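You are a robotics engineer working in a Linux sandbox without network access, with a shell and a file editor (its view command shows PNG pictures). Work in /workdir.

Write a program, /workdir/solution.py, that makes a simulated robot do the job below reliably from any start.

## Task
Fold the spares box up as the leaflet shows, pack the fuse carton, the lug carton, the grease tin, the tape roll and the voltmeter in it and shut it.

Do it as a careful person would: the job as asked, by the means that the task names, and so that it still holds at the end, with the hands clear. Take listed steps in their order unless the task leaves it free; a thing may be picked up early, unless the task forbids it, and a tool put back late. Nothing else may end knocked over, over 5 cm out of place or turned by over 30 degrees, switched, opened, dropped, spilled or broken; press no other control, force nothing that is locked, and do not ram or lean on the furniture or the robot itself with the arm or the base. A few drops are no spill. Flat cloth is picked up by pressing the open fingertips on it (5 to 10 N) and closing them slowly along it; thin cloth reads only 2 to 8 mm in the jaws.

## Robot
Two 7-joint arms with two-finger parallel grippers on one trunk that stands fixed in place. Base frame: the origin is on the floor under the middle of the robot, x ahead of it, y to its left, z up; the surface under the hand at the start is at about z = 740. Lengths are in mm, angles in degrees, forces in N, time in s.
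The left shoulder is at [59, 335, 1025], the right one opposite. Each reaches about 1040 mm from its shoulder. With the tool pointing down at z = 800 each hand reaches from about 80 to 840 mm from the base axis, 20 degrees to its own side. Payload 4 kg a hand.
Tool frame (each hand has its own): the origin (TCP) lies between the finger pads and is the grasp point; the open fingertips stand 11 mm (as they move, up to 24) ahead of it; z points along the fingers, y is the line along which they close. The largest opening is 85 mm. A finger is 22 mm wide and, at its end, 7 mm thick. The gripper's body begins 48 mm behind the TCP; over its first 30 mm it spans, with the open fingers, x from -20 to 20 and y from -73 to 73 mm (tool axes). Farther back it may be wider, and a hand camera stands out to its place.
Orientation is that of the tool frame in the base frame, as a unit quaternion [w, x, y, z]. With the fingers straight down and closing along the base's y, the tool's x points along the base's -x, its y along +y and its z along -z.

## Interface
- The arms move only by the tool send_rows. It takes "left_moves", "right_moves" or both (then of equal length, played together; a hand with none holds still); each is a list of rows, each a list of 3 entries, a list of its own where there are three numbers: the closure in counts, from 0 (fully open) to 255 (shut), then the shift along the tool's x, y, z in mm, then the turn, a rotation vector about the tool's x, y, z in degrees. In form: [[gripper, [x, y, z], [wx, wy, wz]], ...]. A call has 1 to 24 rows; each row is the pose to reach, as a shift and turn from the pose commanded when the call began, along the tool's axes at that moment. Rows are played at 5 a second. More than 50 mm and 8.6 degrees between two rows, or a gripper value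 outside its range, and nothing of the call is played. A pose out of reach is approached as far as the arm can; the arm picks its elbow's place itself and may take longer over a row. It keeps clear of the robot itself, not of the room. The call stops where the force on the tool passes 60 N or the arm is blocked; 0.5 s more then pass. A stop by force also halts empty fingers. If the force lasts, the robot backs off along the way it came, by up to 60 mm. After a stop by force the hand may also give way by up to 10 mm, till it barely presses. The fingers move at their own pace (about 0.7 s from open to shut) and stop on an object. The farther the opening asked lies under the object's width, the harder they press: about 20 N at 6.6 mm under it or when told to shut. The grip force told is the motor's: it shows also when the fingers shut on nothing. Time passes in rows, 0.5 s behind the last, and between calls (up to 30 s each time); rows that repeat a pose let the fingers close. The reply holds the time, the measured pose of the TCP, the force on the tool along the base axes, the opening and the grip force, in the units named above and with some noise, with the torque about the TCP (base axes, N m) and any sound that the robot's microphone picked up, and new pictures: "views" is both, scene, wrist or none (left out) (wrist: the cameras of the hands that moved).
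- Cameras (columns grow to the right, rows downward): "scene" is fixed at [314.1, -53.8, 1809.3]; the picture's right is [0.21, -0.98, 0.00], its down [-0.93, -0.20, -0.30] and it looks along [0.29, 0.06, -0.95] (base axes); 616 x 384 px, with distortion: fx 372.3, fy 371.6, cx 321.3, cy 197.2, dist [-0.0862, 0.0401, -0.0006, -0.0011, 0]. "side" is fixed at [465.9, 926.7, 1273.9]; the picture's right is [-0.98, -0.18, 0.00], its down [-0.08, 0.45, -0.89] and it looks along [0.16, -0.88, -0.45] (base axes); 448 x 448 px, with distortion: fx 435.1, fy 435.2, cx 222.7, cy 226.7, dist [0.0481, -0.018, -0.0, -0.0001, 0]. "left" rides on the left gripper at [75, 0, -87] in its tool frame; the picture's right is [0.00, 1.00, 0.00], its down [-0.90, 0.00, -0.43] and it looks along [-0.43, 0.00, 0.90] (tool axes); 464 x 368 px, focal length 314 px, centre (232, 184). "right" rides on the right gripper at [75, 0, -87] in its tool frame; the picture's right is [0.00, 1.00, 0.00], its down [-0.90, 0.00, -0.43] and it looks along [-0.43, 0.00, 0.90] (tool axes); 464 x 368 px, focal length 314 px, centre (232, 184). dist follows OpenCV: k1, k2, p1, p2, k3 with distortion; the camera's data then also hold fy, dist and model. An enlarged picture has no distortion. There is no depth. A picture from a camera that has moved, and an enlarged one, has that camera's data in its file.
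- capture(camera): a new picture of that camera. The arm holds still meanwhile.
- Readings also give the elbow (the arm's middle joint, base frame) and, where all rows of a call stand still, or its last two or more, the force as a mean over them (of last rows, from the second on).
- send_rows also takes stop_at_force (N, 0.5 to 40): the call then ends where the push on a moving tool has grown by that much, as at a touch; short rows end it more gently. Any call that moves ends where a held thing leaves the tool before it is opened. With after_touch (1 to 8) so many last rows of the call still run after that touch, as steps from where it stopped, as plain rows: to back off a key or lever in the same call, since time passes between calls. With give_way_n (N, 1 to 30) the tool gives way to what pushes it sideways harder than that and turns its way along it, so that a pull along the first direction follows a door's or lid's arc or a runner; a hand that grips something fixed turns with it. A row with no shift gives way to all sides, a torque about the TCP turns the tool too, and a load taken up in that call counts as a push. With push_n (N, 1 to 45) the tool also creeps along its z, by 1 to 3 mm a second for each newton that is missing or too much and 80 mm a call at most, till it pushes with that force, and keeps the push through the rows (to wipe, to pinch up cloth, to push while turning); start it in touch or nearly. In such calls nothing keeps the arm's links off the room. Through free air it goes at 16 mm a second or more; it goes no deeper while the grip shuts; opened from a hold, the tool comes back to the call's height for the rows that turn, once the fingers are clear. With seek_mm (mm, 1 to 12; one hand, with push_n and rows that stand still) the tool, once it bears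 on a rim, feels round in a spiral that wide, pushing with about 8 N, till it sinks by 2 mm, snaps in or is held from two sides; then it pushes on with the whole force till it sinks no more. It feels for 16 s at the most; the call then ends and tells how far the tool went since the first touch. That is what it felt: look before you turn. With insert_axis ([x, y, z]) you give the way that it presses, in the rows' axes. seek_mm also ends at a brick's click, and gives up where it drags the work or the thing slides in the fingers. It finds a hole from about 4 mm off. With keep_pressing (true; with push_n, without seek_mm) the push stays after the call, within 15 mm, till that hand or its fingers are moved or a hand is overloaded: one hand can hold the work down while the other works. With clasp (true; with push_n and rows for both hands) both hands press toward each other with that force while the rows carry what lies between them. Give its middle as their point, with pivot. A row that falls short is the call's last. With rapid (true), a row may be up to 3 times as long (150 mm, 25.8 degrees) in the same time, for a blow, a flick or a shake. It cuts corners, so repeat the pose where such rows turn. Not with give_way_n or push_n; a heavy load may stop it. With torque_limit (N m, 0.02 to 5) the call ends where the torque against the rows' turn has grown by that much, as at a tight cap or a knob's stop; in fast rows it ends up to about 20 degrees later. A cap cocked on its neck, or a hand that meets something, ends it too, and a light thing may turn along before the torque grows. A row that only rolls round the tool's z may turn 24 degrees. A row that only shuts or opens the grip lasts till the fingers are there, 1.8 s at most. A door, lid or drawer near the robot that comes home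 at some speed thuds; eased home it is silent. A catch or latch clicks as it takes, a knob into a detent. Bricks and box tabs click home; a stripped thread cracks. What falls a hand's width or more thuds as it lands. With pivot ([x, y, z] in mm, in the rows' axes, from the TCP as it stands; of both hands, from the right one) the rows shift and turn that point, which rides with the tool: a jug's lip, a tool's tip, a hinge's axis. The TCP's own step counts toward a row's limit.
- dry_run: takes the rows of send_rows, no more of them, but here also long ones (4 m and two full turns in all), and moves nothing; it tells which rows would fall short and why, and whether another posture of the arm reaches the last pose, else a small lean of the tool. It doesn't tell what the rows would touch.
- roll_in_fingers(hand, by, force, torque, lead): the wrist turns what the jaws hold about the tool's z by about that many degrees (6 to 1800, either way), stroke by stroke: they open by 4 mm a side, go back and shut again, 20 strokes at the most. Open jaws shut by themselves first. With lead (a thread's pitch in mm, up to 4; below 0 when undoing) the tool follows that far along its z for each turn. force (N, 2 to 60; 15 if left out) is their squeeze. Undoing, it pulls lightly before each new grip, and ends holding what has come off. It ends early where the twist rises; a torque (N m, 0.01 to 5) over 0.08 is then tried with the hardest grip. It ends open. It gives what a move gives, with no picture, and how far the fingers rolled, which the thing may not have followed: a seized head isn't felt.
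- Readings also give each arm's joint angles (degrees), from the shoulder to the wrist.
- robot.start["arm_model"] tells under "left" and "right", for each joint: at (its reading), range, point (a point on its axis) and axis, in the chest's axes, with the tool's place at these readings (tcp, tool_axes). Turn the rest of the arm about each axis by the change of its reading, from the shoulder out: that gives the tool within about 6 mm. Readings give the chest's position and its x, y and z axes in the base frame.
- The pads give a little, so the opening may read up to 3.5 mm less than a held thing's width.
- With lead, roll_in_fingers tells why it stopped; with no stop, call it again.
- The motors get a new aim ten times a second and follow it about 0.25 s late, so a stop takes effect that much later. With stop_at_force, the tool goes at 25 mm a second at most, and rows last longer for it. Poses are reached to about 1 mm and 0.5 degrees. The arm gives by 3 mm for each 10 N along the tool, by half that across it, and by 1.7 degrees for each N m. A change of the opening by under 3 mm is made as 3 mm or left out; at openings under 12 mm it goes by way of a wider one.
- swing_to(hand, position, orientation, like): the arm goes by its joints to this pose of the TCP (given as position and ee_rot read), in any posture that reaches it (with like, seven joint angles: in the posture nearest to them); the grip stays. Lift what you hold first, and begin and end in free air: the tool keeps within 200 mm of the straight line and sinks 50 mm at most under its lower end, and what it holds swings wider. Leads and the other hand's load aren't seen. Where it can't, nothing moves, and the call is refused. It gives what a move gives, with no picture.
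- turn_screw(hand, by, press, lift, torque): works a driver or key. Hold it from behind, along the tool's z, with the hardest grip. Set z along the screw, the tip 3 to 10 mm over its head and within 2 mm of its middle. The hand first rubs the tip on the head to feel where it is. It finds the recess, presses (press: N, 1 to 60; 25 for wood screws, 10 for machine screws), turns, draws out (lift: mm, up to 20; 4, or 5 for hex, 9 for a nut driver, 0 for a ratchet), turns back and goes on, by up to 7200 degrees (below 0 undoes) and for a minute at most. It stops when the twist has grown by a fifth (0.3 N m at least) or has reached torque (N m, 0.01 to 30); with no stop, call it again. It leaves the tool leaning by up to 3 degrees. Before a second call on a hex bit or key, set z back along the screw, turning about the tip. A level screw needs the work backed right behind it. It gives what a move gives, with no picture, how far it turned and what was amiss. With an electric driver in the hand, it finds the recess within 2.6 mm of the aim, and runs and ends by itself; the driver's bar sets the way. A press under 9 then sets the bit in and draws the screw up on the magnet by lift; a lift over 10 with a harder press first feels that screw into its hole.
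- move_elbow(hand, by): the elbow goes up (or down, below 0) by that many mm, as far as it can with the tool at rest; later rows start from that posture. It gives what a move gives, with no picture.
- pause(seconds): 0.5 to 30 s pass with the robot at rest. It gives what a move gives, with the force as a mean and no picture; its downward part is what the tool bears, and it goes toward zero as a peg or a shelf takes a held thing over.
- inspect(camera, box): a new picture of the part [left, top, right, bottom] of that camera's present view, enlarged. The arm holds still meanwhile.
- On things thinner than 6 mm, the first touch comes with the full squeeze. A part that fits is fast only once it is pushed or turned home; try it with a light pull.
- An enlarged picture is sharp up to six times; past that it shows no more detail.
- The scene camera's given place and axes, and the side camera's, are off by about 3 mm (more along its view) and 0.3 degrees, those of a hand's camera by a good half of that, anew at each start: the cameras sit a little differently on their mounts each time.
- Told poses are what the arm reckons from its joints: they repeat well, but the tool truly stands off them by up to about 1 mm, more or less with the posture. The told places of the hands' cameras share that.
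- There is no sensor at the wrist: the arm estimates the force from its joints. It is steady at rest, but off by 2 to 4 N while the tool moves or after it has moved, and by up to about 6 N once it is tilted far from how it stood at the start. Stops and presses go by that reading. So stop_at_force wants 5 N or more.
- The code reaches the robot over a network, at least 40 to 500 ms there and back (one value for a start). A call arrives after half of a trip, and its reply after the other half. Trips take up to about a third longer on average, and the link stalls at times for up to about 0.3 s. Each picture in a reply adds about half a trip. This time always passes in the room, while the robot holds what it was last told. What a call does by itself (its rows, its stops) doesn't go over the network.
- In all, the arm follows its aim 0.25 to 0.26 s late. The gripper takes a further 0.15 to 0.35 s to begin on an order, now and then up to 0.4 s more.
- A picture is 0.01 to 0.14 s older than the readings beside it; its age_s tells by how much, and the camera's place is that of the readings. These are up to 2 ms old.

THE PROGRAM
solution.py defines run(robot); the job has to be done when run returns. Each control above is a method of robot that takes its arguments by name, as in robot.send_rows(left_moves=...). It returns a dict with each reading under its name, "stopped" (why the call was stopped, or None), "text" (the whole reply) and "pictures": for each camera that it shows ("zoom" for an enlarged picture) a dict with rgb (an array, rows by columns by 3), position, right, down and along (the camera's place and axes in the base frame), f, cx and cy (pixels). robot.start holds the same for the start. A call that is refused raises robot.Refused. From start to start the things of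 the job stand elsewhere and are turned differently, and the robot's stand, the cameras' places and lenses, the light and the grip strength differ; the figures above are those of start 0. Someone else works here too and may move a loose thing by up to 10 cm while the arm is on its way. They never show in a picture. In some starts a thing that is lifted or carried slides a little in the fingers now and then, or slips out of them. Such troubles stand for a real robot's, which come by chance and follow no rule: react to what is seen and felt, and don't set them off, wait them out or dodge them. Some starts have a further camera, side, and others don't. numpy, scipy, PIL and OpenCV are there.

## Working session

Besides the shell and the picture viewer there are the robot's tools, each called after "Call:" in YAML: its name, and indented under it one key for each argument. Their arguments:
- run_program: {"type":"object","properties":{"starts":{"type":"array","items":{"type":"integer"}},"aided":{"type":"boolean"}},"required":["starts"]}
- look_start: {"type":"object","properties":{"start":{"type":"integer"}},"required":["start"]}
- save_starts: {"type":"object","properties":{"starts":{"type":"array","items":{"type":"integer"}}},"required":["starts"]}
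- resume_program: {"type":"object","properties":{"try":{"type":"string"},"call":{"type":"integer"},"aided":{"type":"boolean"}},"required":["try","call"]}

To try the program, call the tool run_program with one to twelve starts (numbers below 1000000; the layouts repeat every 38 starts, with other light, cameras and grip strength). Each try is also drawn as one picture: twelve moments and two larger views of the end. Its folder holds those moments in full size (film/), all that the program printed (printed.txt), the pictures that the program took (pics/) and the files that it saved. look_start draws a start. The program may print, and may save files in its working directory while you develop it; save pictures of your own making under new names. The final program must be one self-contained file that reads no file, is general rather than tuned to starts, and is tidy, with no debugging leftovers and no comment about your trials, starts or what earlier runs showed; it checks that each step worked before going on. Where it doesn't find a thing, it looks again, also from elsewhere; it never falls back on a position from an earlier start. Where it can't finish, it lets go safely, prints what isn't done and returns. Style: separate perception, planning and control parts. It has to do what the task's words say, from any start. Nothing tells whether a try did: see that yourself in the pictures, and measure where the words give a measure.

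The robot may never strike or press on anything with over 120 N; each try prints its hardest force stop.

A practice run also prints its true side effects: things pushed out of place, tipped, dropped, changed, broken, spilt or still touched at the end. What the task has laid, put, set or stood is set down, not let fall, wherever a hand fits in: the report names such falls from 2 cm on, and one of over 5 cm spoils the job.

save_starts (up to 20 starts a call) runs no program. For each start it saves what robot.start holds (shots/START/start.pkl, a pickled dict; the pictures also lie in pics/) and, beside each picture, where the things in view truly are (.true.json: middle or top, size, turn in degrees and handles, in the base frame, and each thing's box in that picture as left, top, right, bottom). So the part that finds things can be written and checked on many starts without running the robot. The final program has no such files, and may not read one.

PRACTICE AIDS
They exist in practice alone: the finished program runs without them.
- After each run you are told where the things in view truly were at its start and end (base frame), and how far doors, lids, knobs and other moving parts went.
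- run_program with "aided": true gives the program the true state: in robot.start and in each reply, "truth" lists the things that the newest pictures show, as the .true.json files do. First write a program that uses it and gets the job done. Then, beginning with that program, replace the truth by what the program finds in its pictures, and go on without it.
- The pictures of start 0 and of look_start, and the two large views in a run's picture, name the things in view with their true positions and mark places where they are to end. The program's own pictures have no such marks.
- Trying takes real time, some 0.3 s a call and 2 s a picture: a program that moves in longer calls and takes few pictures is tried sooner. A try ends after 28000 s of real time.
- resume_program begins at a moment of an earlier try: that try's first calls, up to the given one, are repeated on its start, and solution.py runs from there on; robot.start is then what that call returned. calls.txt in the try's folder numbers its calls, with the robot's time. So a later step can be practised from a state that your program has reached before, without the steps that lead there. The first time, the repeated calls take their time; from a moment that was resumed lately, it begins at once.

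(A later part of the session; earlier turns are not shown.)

```bash
cd /workdir; for r in 046_start52 046_start64 052_start70; do echo == $r; grep -B1 "> roll_front_wall" runs/$r/log.txt | head -1 | cut -c1-120;  sed -n '/> squeeze_front_wall/,/> fold_flap/p' runs/$r/log.txt | sed -E 's/ j[-0-9,]+( E[-0-9,]+)?//g; s/ (lbe|rbe)=[0-9]+//g' | cut -c1-230 | grep -v "swing\|drift"; done
```

```text
== 046_start52
look10 #64 157s/293 look_at_box B(496,-61,270)e(-0,-1,-0) True q75 rs=79/78 rfe=88/87 rbe=88/88 clicks=0 [0.2]
> squeeze_front_wall
#72 183s send_ L(-101,33,8) F(-2,1,17) op3 R(-65,-55,8) F(1,3,2) op42 lfe=90 ls=90 iw=43 fw=88 wt=92 rfe=89 B499,-63,741/-90/0 
#73 187s send_ L(-102,31,8) F(-1,1,-1) op3 R(-63,-65,12) F(2,0,0) op23 lfe=90 ls=90 iw=67 fw=89 wt=93 rfe=90 B497,-63,742/-91/0 stopped in row 15 (right hand): the held thing left the tool; the commanded pose is now the measured o
#74 190s send_ L(-102,31,7) F(-2,-1,16) op3 R(-63,-69,12) F(2,3,2) op16 lfe=90 ls=90 iw=94 fw=89 wt=75 rfe=90 B497,-63,741/-91/0 
#75 191s send_ L(-101,46,10) F(-0,2,-1) op40 R(-64,-57,11) F(1,-1,-0) op46 lfe=89 ls=88 iw=62 fw=84 wt=68 rfe=89 B484,-62,742/-89/0 
  = 16.3
> press_tabs
#76 195s send_ L(-118,65,14) F(7,-5,5) op42 R(-61,-50,63) F(-6,6,-7) op48 lfe=89 iw=94 wt=34 fw=77 ls=89 llw=2 bw=6 rfe=89 B488,-96,774/-78/15 
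#77 197s send_ L(-80,64,110) F(1,1,-2) R(28,-92,181) F(1,-2,-1) ls=81 iw=52 wt=42 llw=2 lfe=87 rfe=87 B565,-56,747/-31/3 stopped in row 5 (right hand): the held thing left the tool; the commanded pose is now the measured one
#78 201s send_ L(-57,77,190) F(-0,-1,-0) R(45,-96,190) F(-1,-1,0) iw=52 wt=42 rfe=87 fw=50 ls=81 rs=84 llw=2 B565,-56,747/-31/3 
look11 #80 201s/395 look_at_box B(567,-57,328)e(2,-1,-1) True q68 fw=46/50 wt=39/42 iw=57/52 ls=78/81 rs=85/84 clicks=0 [0.8]
#81 206s send_ L(-99,33,9) F(-1,0,-1) op50 R(-61,-119,95) F(2,-1,0) ls=81 iw=52 wt=42 lfe=87 bw=2 fw=50 llw=2 rfe=87 B565,-55,745/-31/2 
#82 208s send_ L(-101,34,10) F(-0,-0,-2) op3 R(-64,-118,95) F(2,-1,0) ls=90 iw=52 wt=42 lfe=87 bw=4 fw=50 llw=2 rfe=87 B567,-57,744/-31/2 
#83 209s send_ L(-102,33,7) F(-6,1,18) op3 R(-63,-119,95) F(2,-1,0) ls=90 iw=52 wt=42 lfe=87 bw=7 fw=50 llw=2 rfe=87 B568,-58,741/-32/0 
> squeeze_front_wall
#84 214s send_ L(-102,34,6) F(-4,1,17) op3 R(-65,-54,8) F(1,-4,2) op43 lfe=90 ls=90 iw=65 fw=89 wt=66 bw=7 rfe=92 llw=2 B569,-59,741/-32/0 
#85 220s send_ L(-102,33,6) F(-3,1,16) op3 R(-65,-71,10) F(1,-5,0) op9 lfe=90 ls=89 iw=109 fw=90 wt=71 bw=7 rfe=90 llw=2 B570,-59,741/-32/0 
#86 221s send_ L(-104,34,9) F(-1,1,-1) op40 R(-67,-69,10) F(-1,-1,0) op45 lfe=90 ls=89 iw=104 fw=90 wt=75 bw=3 rfe=90 llw=2 B570,-59,744/-31/2 
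  = 9.2
> press_tabs
#87 225s send_ L(-105,33,10) F(-0,1,-1) op40 R(-16,-70,63) F(1,-1,1) wt=83 ls=89 iw=96 fw=89 lfe=90 rfe=90 bw=2 rs=89 B571,-59,744/-31/2  heard: click, click
#88 228s send_ L(-105,34,110) F(0,1,0) R(50,6,157) F(0,-3,1) ls=89 lfe=90 rs=89 wt=83 rfe=90 bw=2 iw=96 B571,-59,746/-31/2  right hand out of reach, approached as far as the arm can: row 4 (row 4: joint 6 at its end (1 is at the s
> withdraw
#89 229s send_ L(-106,34,109) F(0,0,1) R(50,6,157) F(0,-3,1) ls=89 lfe=90 rs=89 wt=83 rfe=90 bw=2 iw=96 B571,-59,746/-31/2 
#90 230s send_ L(-106,45,143) F(0,0,-2) R(52,5,159) F(1,-3,0) ls=89 rs=89 wt=83 rfe=90 iw=96 fw=89 lfe=90 B571,-59,746/-31/2  right hand out of reach, approached as far as the arm can: row 1 (row 1: joint 6 at its end (1 is at the
== 046_start64
look20 #106 204s/363 look_at_box B(495,-51,270)e(0,-1,0) True q61 rs=80/78 rfe=89/88 rbe=88/87 clicks=0 [0.3]
> squeeze_front_wall
#114 230s send_ L(-102,32,8) F(-2,-1,18) op3 R(-64,-56,7) F(-1,3,3) op42 lfe=89 ls=90 iw=46 fw=87 wt=89 rfe=89 B498,-52,741/-90/0 
#115 236s send_ L(-101,32,7) F(2,-8,17) op3 R(-63,-59,7) F(-1,14,-4) op44 lfe=89 ls=90 iw=79 fw=82 wt=56 rfe=89 B490,-53,742/-91/0 
#116 239s send_ L(-105,7,10) F(-0,-1,-2) op40 R(-61,-87,7) F(1,1,1) op46 ls=84 lfe=87 fw=45 wt=46 iw=42 rfe=88 rs=84 B517,-54,742/-92/0 
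  = 43.5
> press_tabs
#117 243s send_ L(-107,6,10) F(-0,-1,-0) op40 R(-13,-92,64) F(0,1,0) ls=84 iw=43 wt=50 fw=41 lfe=87 rfe=88 rs=84 B517,-56,742/-92/0 
#118 247s send_ L(-106,34,190) F(-1,2,-4) R(93,41,191) F(-2,0,1) ls=84 rs=84 lfe=87 rfe=88 iw=42 wt=49 B517,-56,742/-92/0 
look21 #120 247s/447 look_at_box B(517,-56,268)e(-0,-0,0) True q70 fw=38/41 wt=82/49 iw=97/42 ls=88/84 rs=86/84 clicks=0 [0.5]
#121 252s send_ L(-101,32,10) F(1,-1,-0) op50 R(-62,-121,96) F(0,-1,-0) ls=84 iw=42 wt=49 lfe=87 fw=41 rfe=88 B517,-56,742/-92/0 
#122 253s send_ L(-102,31,10) F(-2,0,-1) op3 R(-63,-121,96) F(0,-1,-0) ls=90 iw=42 wt=49 lfe=87 fw=41 rfe=88 B518,-57,742/-92/0 
#123 254s send_ L(-102,31,8) F(-5,-4,19) op3 R(-63,-122,96) F(0,-1,-0) ls=90 iw=42 wt=49 lfe=87 fw=41 rfe=88 B518,-57,741/-92/0 
> squeeze_front_wall
#124 258s send_ L(-101,32,8) F(-4,-3,18) op3 R(-63,-55,8) F(-0,-2,5) op43 lfe=90 ls=90 iw=62 fw=88 wt=71 rfe=90 B518,-57,741/-92/0 
#125 261s send_ L(-102,32,8) F(0,0,-1) op3 R(-64,-64,10) F(-0,1,1) op25 lfe=90 ls=90 iw=84 fw=88 wt=75 rfe=89 B518,-58,742/-92/0 stopped in row 12 (right hand): the held thing left the tool; the commanded pose is now the measured 
#126 265s send_ L(-101,32,7) F(-2,-4,17) op3 R(-63,-71,11) F(-1,4,3) op9 lfe=90 ls=90 iw=109 fw=90 wt=71 rfe=90 B518,-58,741/-92/0 
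#127 266s send_ L(-102,32,10) F(1,-1,-1) op40 R(-62,-71,10) F(0,-0,2) op45 lfe=90 ls=90 iw=106 fw=90 wt=73 rfe=90 B517,-57,741/-92/0 
  = 9.2
> press_tabs
#128 270s send_ L(-102,34,10) F(-0,-1,-0) op40 R(-11,-69,63) F(0,-0,1) wt=83 ls=89 iw=96 fw=89 lfe=90 rfe=90 rs=89 B515,-57,742/-92/0  heard: click, click
#129 274s send_ L(-101,62,189) F(-1,1,-3) R(100,62,189) F(-1,1,0) ls=89 rs=89 lfe=90 rfe=90 wt=83 B515,-57,742/-92/0 
look22 #131 274s/505 look_at_box B(514,-58,268)e(-0,-2,0) True q75 fw=92/89 wt=82/83 iw=97/96 ls=92/89 rs=93/89 clicks=2 [0.4]
> fold_flap
== 052_start70
look15 #85 170s/313 look_at_box B(496,-49,270)e(0,1,-0) True q54 rs=78/78 rfe=90/86 rbe=90/87 clicks=0 [0.3]
> squeeze_front_wall
#93 194s send_ L(-102,33,8) F(-3,-2,16) op3 R(-65,-56,9) F(-2,2,3) op43 lfe=89 ls=90 iw=46 fw=87 wt=89 rfe=89 B499,-51,741/-90/0 
#94 198s send_ L(-103,32,7) F(-0,-0,-1) op3 R(-65,-66,13) F(-1,-0,0) op21 lfe=90 ls=90 iw=77 wt=86 fw=88 rfe=90 B496,-52,742/-91/0 stopped in row 15 (right hand): the held thing left the tool; the commanded pose is now the measure
#95 200s send_ L(-102,33,7) F(-1,-3,16) op3 R(-66,-68,13) F(-3,3,4) op15 lfe=90 ls=90 iw=99 wt=73 fw=89 rfe=90 B497,-52,741/-90/0 
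#96 203s send_ L(-102,33,7) F(-1,-3,16) op3 R(-66,-69,13) F(-2,2,4) op14 lfe=90 ls=90 iw=103 wt=71 fw=89 rfe=90 B497,-52,741/-90/0 
#97 207s send_ L(-102,33,6) F(-0,1,15) op3 R(-66,-124,89) F(0,1,-1) op61 ls=90 wt=50 iw=57 lfe=87 fw=51 rfe=86 B500,-52,741/-90/0 
> withdraw
#98 209s send_ L(-102,33,6) F(0,-0,-2) op23 R(-66,-123,88) F(0,1,-1) op81 ls=84 lfe=87 wt=50 iw=57 fw=50 rfe=86 B500,-52,741/-90/0 
#99 210s send_ L(-104,40,29) F(1,-2,-2) op23 R(-71,-138,120) F(0,2,0) op81 ls=84 lfe=87 wt=50 iw=57 fw=50 B500,-52,741/-90/0 
#100 211s send_ L(-104,40,130) F(1,-3,-2) op23 R(-70,-138,130) F(-0,1,-0) op81 ls=84 iw=57 wt=50 lfe=87 fw=50 rfe=86 B500,-52,741/-90/0 
#101 215s send_ L(-103,57,190) F(-1,-1,-0) R(97,56,190) F(-2,1,1) rs=84 ls=84 rfe=86 lfe=87 iw=57 B500,-52,741/-90/0 
look16 #103 215s/405 look_at_box B(498,-52,270)e(-2,-0,-0) True q55 fw=52/50 wt=82/50 iw=97/57 ls=84/84 rs=92/84 clicks=0 [0.6]
#104 220s send_ L(-102,31,10) F(0,-0,-0) op50 R(-63,-121,95) F(-1,1,-1) ls=84 iw=57 wt=50 lfe=87 fw=50 rfe=86 B500,-52,741/-90/0 
#105 221s send_ L(-102,32,10) F(0,-0,-0) op3 R(-64,-120,95) F(-1,1,-0) ls=90 iw=57 wt=50 lfe=87 fw=50 rfe=86 B499,-53,742/-90/0 
#106 222s send_ L(-101,32,7) F(-3,-5,20) op3 R(-64,-120,95) F(-1,0,-0) ls=90 iw=57 wt=50 lfe=87 fw=50 rfe=86 B499,-53,741/-90/0 
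> squeeze_front_wall
#107 225s send_ L(-102,32,7) F(-2,-4,17) op3 R(-64,-56,8) F(0,-2,4) op43 lfe=89 ls=90 iw=72 fw=87 wt=61 rfe=89 B500,-54,741/-90/0 
#108 228s send_ L(-102,32,7) F(2,-1,0) op3 R(-64,-61,7) F(0,-1,0) op30 lfe=90 ls=90 iw=93 fw=88 wt=61 rfe=89 B500,-54,742/-90/0 stopped in row 8 (right hand): the held thing left the tool; the commanded pose is now the measured on
#109 232s send_ L(-103,31,6) F(-1,-4,18) op3 R(-63,-72,11) F(0,3,2) op9 lfe=90 ls=90 iw=110 fw=90 wt=70 rfe=90 B500,-55,741/-91/0 
#110 235s send_ L(-103,31,6) F(-0,-4,18) op3 R(-63,-73,11) F(0,-0,1) op46 lfe=90 ls=90 iw=105 fw=90 wt=73 rfe=90 B500,-55,741/-91/0 
> press_tabs
#111 238s send_ L(-103,31,6) F(-0,-4,17) op3 R(-12,-72,63) F(1,-1,-1) wt=83 ls=90 iw=96 fw=89 lfe=90 rfe=90 rs=89 B500,-55,741/-91/0  heard: click, click
#112 240s send_ L(-103,32,9) F(1,-1,-2) op40 R(-12,-71,63) F(1,-1,-0) wt=83 ls=90 iw=96 fw=89 lfe=90 rfe=90 rs=89 B499,-54,741/-90/0 
#113 244s send_ L(-102,59,190) F(-2,-1,-1) R(99,59,190) F(-1,0,0) rs=89 ls=90 rfe=90 lfe=90 wt=83 B499,-54,741/-90/0 
look17 #115 244s/465 look_at_box B(499,-54,270)e(0,0,-0) True q61 fw=87/89 wt=82/83 iw=97/96 ls=89/90 rs=95/89 clicks=2 [0.6]
> fold_flap
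```

```bash
cd /workdir; cat d3/mock.py d3/trueeyes.py; grep -l "mock" tmp/*.py; cat tmp/t3.py 2>/dev/null | head -40
```

```text
"""Kinematic stand-in for the robot: differential IK, no contacts."""
import numpy as np, pickle
from scipy.spatial.transform import Rotation as Rot
def rodr(a, t):
    x, y, z = a; c, s = np.cos(t), np.sin(t); C = 1 - c
    return np.array([[c + x * x * C, x * y * C - z * s, x * z * C + y * s], [y * x * C + z * s, c + y * y * C, y * z * C - x * s], [z * x * C - y * s, z * y * C + x * s, c + z * z * C]])
class Chain:
    def __init__(s, start, hand):
        m = start['arm_model'][hand]
        s.at = np.array(m['at']); s.P = np.array(m['point']) + start['chest position']; s.A = np.array([a / np.linalg.norm(a) for a in np.array(m['axis'])])
        s.tcp = np.array(m['tcp']) + start['chest position']; s.T = np.array(m['tool_axes']).T
        s.lo, s.hi = np.array(m['range']).T
    def fk(s, q):
        R = np.eye(3); t = np.zeros(3); P = np.empty((7, 3)); A = np.empty((7, 3)); d = np.radians(q - s.at)
        for j in range(7):
            P[j] = R @ s.P[j] + t; A[j] = R @ s.A[j]
            R = R @ rodr(s.A[j], d[j]); t = P[j] - R @ s.P[j]
        return R @ s.tcp + t, R @ s.T, P, A
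    def step(s, q, p, R, iters=4):
        for i in range(iters):
            p1, R1, P, A = s.fk(q)
            e = np.r_[(p - p1) / 300, Rot.from_matrix(R @ R1.T).as_rotvec()]
            if np.abs(e).max() < 1e-4: break
            J = np.vstack([np.cross(A, p1 - P).T / 300, A.T])
            dq = J.T @ np.linalg.solve(J @ J.T + 1e-4 * np.eye(6), e)
            dq *= min(1, 0.3 / max(1e-9, np.abs(dq).max()))
            q = np.clip(q + np.degrees(dq), s.lo, s.hi)
        return q
class Refused(Exception): pass
class Mock:
    Refused = Refused
    def __init__(s, n=4, q=None):
        s.start = pickle.load(open(f'/workdir/shots/{n}/start.pkl', 'rb'))
        s.c = {h: Chain(s.start, h) for h in ('left', 'right')}
        s.q = {h: np.array(s.start[h + '_joint angles'], float) for h in s.c}
        if q: s.q.update(q)
        s.cmd = {h: s.c[h].fk(s.q[h])[:2] for h in s.c}; s.g = {h: 0 for h in s.c}; s.t = 0; s.trace = []
        s.start = {**s.start, **s.reply()}
    def reply(s, text=''):
        r = dict(time_s=s.t, stopped=None, text=text, pictures={})
        for h in s.c:
            p, R, P, A = s.c[h].fk(s.q[h]); x, y, z, w = Rot.from_matrix(R).as_quat()
            r.update({h + '_position': p.tolist(), h + '_ee_rot': [w, x, y, z], h + '_contact_force': [0, 0, 0], h + '_opening': 85 - s.g[h] / 3, h + '_joint angles': s.q[h].tolist(), h + '_elbow': P[3].tolist(), h + '_finger_force': 0})
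        return r
    def send_rows(s, left_moves=None, right_moves=None, **kw):
        rows = {h: m for h, m in (('left', left_moves), ('right', right_moves)) if m}
        n = len(next(iter(rows.values()))); assert n <= 24 and all(len(m) == n for m in rows.values())
        base = dict(s.cmd); text = ''; k = 3 if kw.get('rapid') else 1
        for i in range(n):
            for h, m in rows.items():
                g, d, w = m[i]; p0, R0 = base[h]; pa, Ra = s.cmd[h]
                p, R = p0 + R0 @ d, R0 @ Rot.from_rotvec(np.radians(w)).as_matrix()
                v = Rot.from_matrix(Ra.T @ R).as_rotvec()
                roll = np.hypot(v[0], v[1]) < 1e-3 and np.linalg.norm(p - pa) < 0.1
                assert np.linalg.norm(p - pa) <= 50 * k and np.degrees(np.linalg.norm(v)) <= max(24 if roll else 0, 8.6 * k), (h, i, p - pa, np.degrees(v))
                for t in ((0.5, 1) if k == 1 else np.arange(1, 7) / 6):
                    s.q[h] = s.c[h].step(s.q[h], pa + (p - pa) * t, Ra @ Rot.from_rotvec(v * t).as_matrix())
                s.cmd[h] = p, R; s.g[h] = g
                p1, R1, _, _ = s.c[h].fk(s.q[h])
                if np.linalg.norm(p1 - p) > 2 or Rot.from_matrix(R1.T @ R).magnitude() > 0.02: text = f'{h} row {i} out of reach {s.q[h].round()}'
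            s.t += 0.2
            s.trace.append((s.t, {h: (s.q[h].copy(), s.cmd[h], s.g[h]) for h in s.c}))
        s.t += 0.9
        return s.reply(text)
    def pause(s, seconds): s.t += seconds + 0.3; return s.reply()
    def swing_to(s, hand, position, orientation, like):
        w, x, y, z = orientation; R = Rot.from_quat([x, y, z, w]).as_matrix()
        s.q[hand] = s.c[hand].step(np.array(like, float), np.array(position), R, 50); s.cmd[hand] = np.array(position), R; s.t += 6
        return s.reply()
def body(c, q):
    """points along forearm, wrist and hand"""
    p, R, P, A = c.fk(q); W = p + R @ [0, 0, -310]; F = p + R @ [0, 0, -100]; t = np.linspace(0, 1, 14)[:, None]
    return np.vstack([P[3] + t * (W - P[3]), W + t * (F - W), P[1] + t * (P[3] - P[1])])
def gap(m, d):
    a, b = (body(m.c[h], d[h][0]) for h in ('left', 'right'))
    D = np.linalg.norm(a[:, None] - b[None], axis=-1); return D.min(), np.unravel_index(D.argmin(), D.shape)

class Eyes:
    def __init__(self, arms):
        self.arms, self.box, self.angles, self.spares, self.stand = arms, None, {}, {}, None
        remember(arms.robot.start)

    def look(self, kind, cameras, **more):
        pictures = {c: self.arms.picture(c) for c in cameras}
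        T = D['truth']; t = T['spares box']
        prior = dict(box=self.box and tuple(self.box), angles=dict(self.angles), spares={k: tuple(v) for k, v in self.spares.items()})
        self.box = Spot(*t['centre'][:2], t['yaw'])
        self.angles = {k[11:]: t['now'] for k, t in T.items() if 'now' in t}
        self.spares = {k: Spot(*T[k]['centre'][:2], T[k]['yaw']) for k in SPARES if k in T}
        if 'leaflet' in T:
            t = T['leaflet']; self.stand = Spot(*on_table(*t['centre'][:2], t['yaw']).at([210, -96.5, 0])[:2], t['yaw'] + 180)
        D['looks'] += 1
        a = self.arms
        pickle.dump(dict(kind=kind, pictures=pictures, truth=dict(T), prior=prior, call=D['n'], hands={s: (a.measured(s).p, a.measured(s).R, a.opening(s)) for s in NAME}, **more), open(f"look{D['looks']:02d}.pkl", 'wb'))
        note(f"look{D['looks']} #{D['n']} {a.reply['time_s']:.0f}s/{time.time() - D['t0']:.0f}", kind, *([ang(T.values())] if 'name' not in more else [more['name'], T[more['name']]['centre'], T[more['name']]['yaw'], T[more['name']]['tilt'], a.opening(more['s'])]))

    def survey(self):
        if self.box is None:
            return self.look('start', ['scene'])
        self.look('survey', ['left', 'right', 'scene'])

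    def look_at_box(self, expected):
        self.look('box', ['left', 'right', 'scene'])

    def look_at_spare(self, s, name):
        self.look('spare', [NAME[s]], s=s, name=name)
tmp/t1.py
tmp/t2.py
tmp/t3.py
tmp/t4.py
import sys,json,glob,time,os; sys.path.insert(0,'/workdir/d3')
from mock import *
os.chdir('/tmp')
exec(''.join(open(f'/workdir/d3/{n}.py').read() for n in ('geom','model','poses','plan','ctrl','fold','job')))
def truth(n):
    T={}
    for f in glob.glob(f'/workdir/shots/{n}/pics/*.true.json'):
        for t in json.load(open(f))['things']: T[t['name']]=t
    return T
LOG=[]
def note(*a): LOG.append(a)
class Eyes:
    def __init__(s,arms):
        T=truth(N); t=T['spares box']; s.box=Spot(*t['centre'][:2],t['yaw']); s.angles={}
        s.spares={k:Spot(*T[k]['centre'][:2],T[k]['yaw']) for k in SPARES if k in T}; s.stand=None
        if 'leaflet' in T:
            t=T['leaflet']; s.stand=Spot(*on_table(*t['centre'][:2],t['yaw']).at([210,-96.5,0])[:2],t['yaw']+180)
        globals()['E']=s
    def survey(s): pass
    def look_at_box(s,e): pass
    def look_at_spare(s,*a): pass
_drag=slide_blank
def slide_blank(arms,a,b): _drag(arms,a,b); E.box=b; LOG.append(('drag',))
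_carry=Job.carry
def carry(self,name,goal,floor=0): _carry(self,name,goal,floor); E.spares[name]=goal
Job.carry=carry
for N in map(int,sys.argv[1:]):
    m=Mock(N); LOG.clear(); t0=time.process_time()
    try:
        j=Job(m); take_posture(j.arms); t1=m.t; j.place_blank(); t2=m.t; k=len(m.trace)
        if len(E.spares)==5: j.pack()
        msg='ok'
    except (Blocked,Unfinished) as e: msg=str(e)+j.arms.reply['text']+str(LOG[-1]); t2=0
    r=[l for l in LOG if l[0]=='route'][0]
    Q={h:np.array([d[h][0] for _,d in m.trace[15:]]) for h in('left','right')}
    print(N,len(E.spares),np.round(r[1]),'->',np.round(r[2]).tolist(),[l[1][:4]+l[2][0] if l[0]=='carry' else 'D' for l in LOG if l[0] in('carry','drag')],f'{t1:.0f} {t2:.0f} {m.t:.0f} gap{min(gap(m,d)[0] for _,d in m.trace):.0f} j7 {max(np.abs(q[:,6]).max() for q in Q.values()):.0f}',msg)
```

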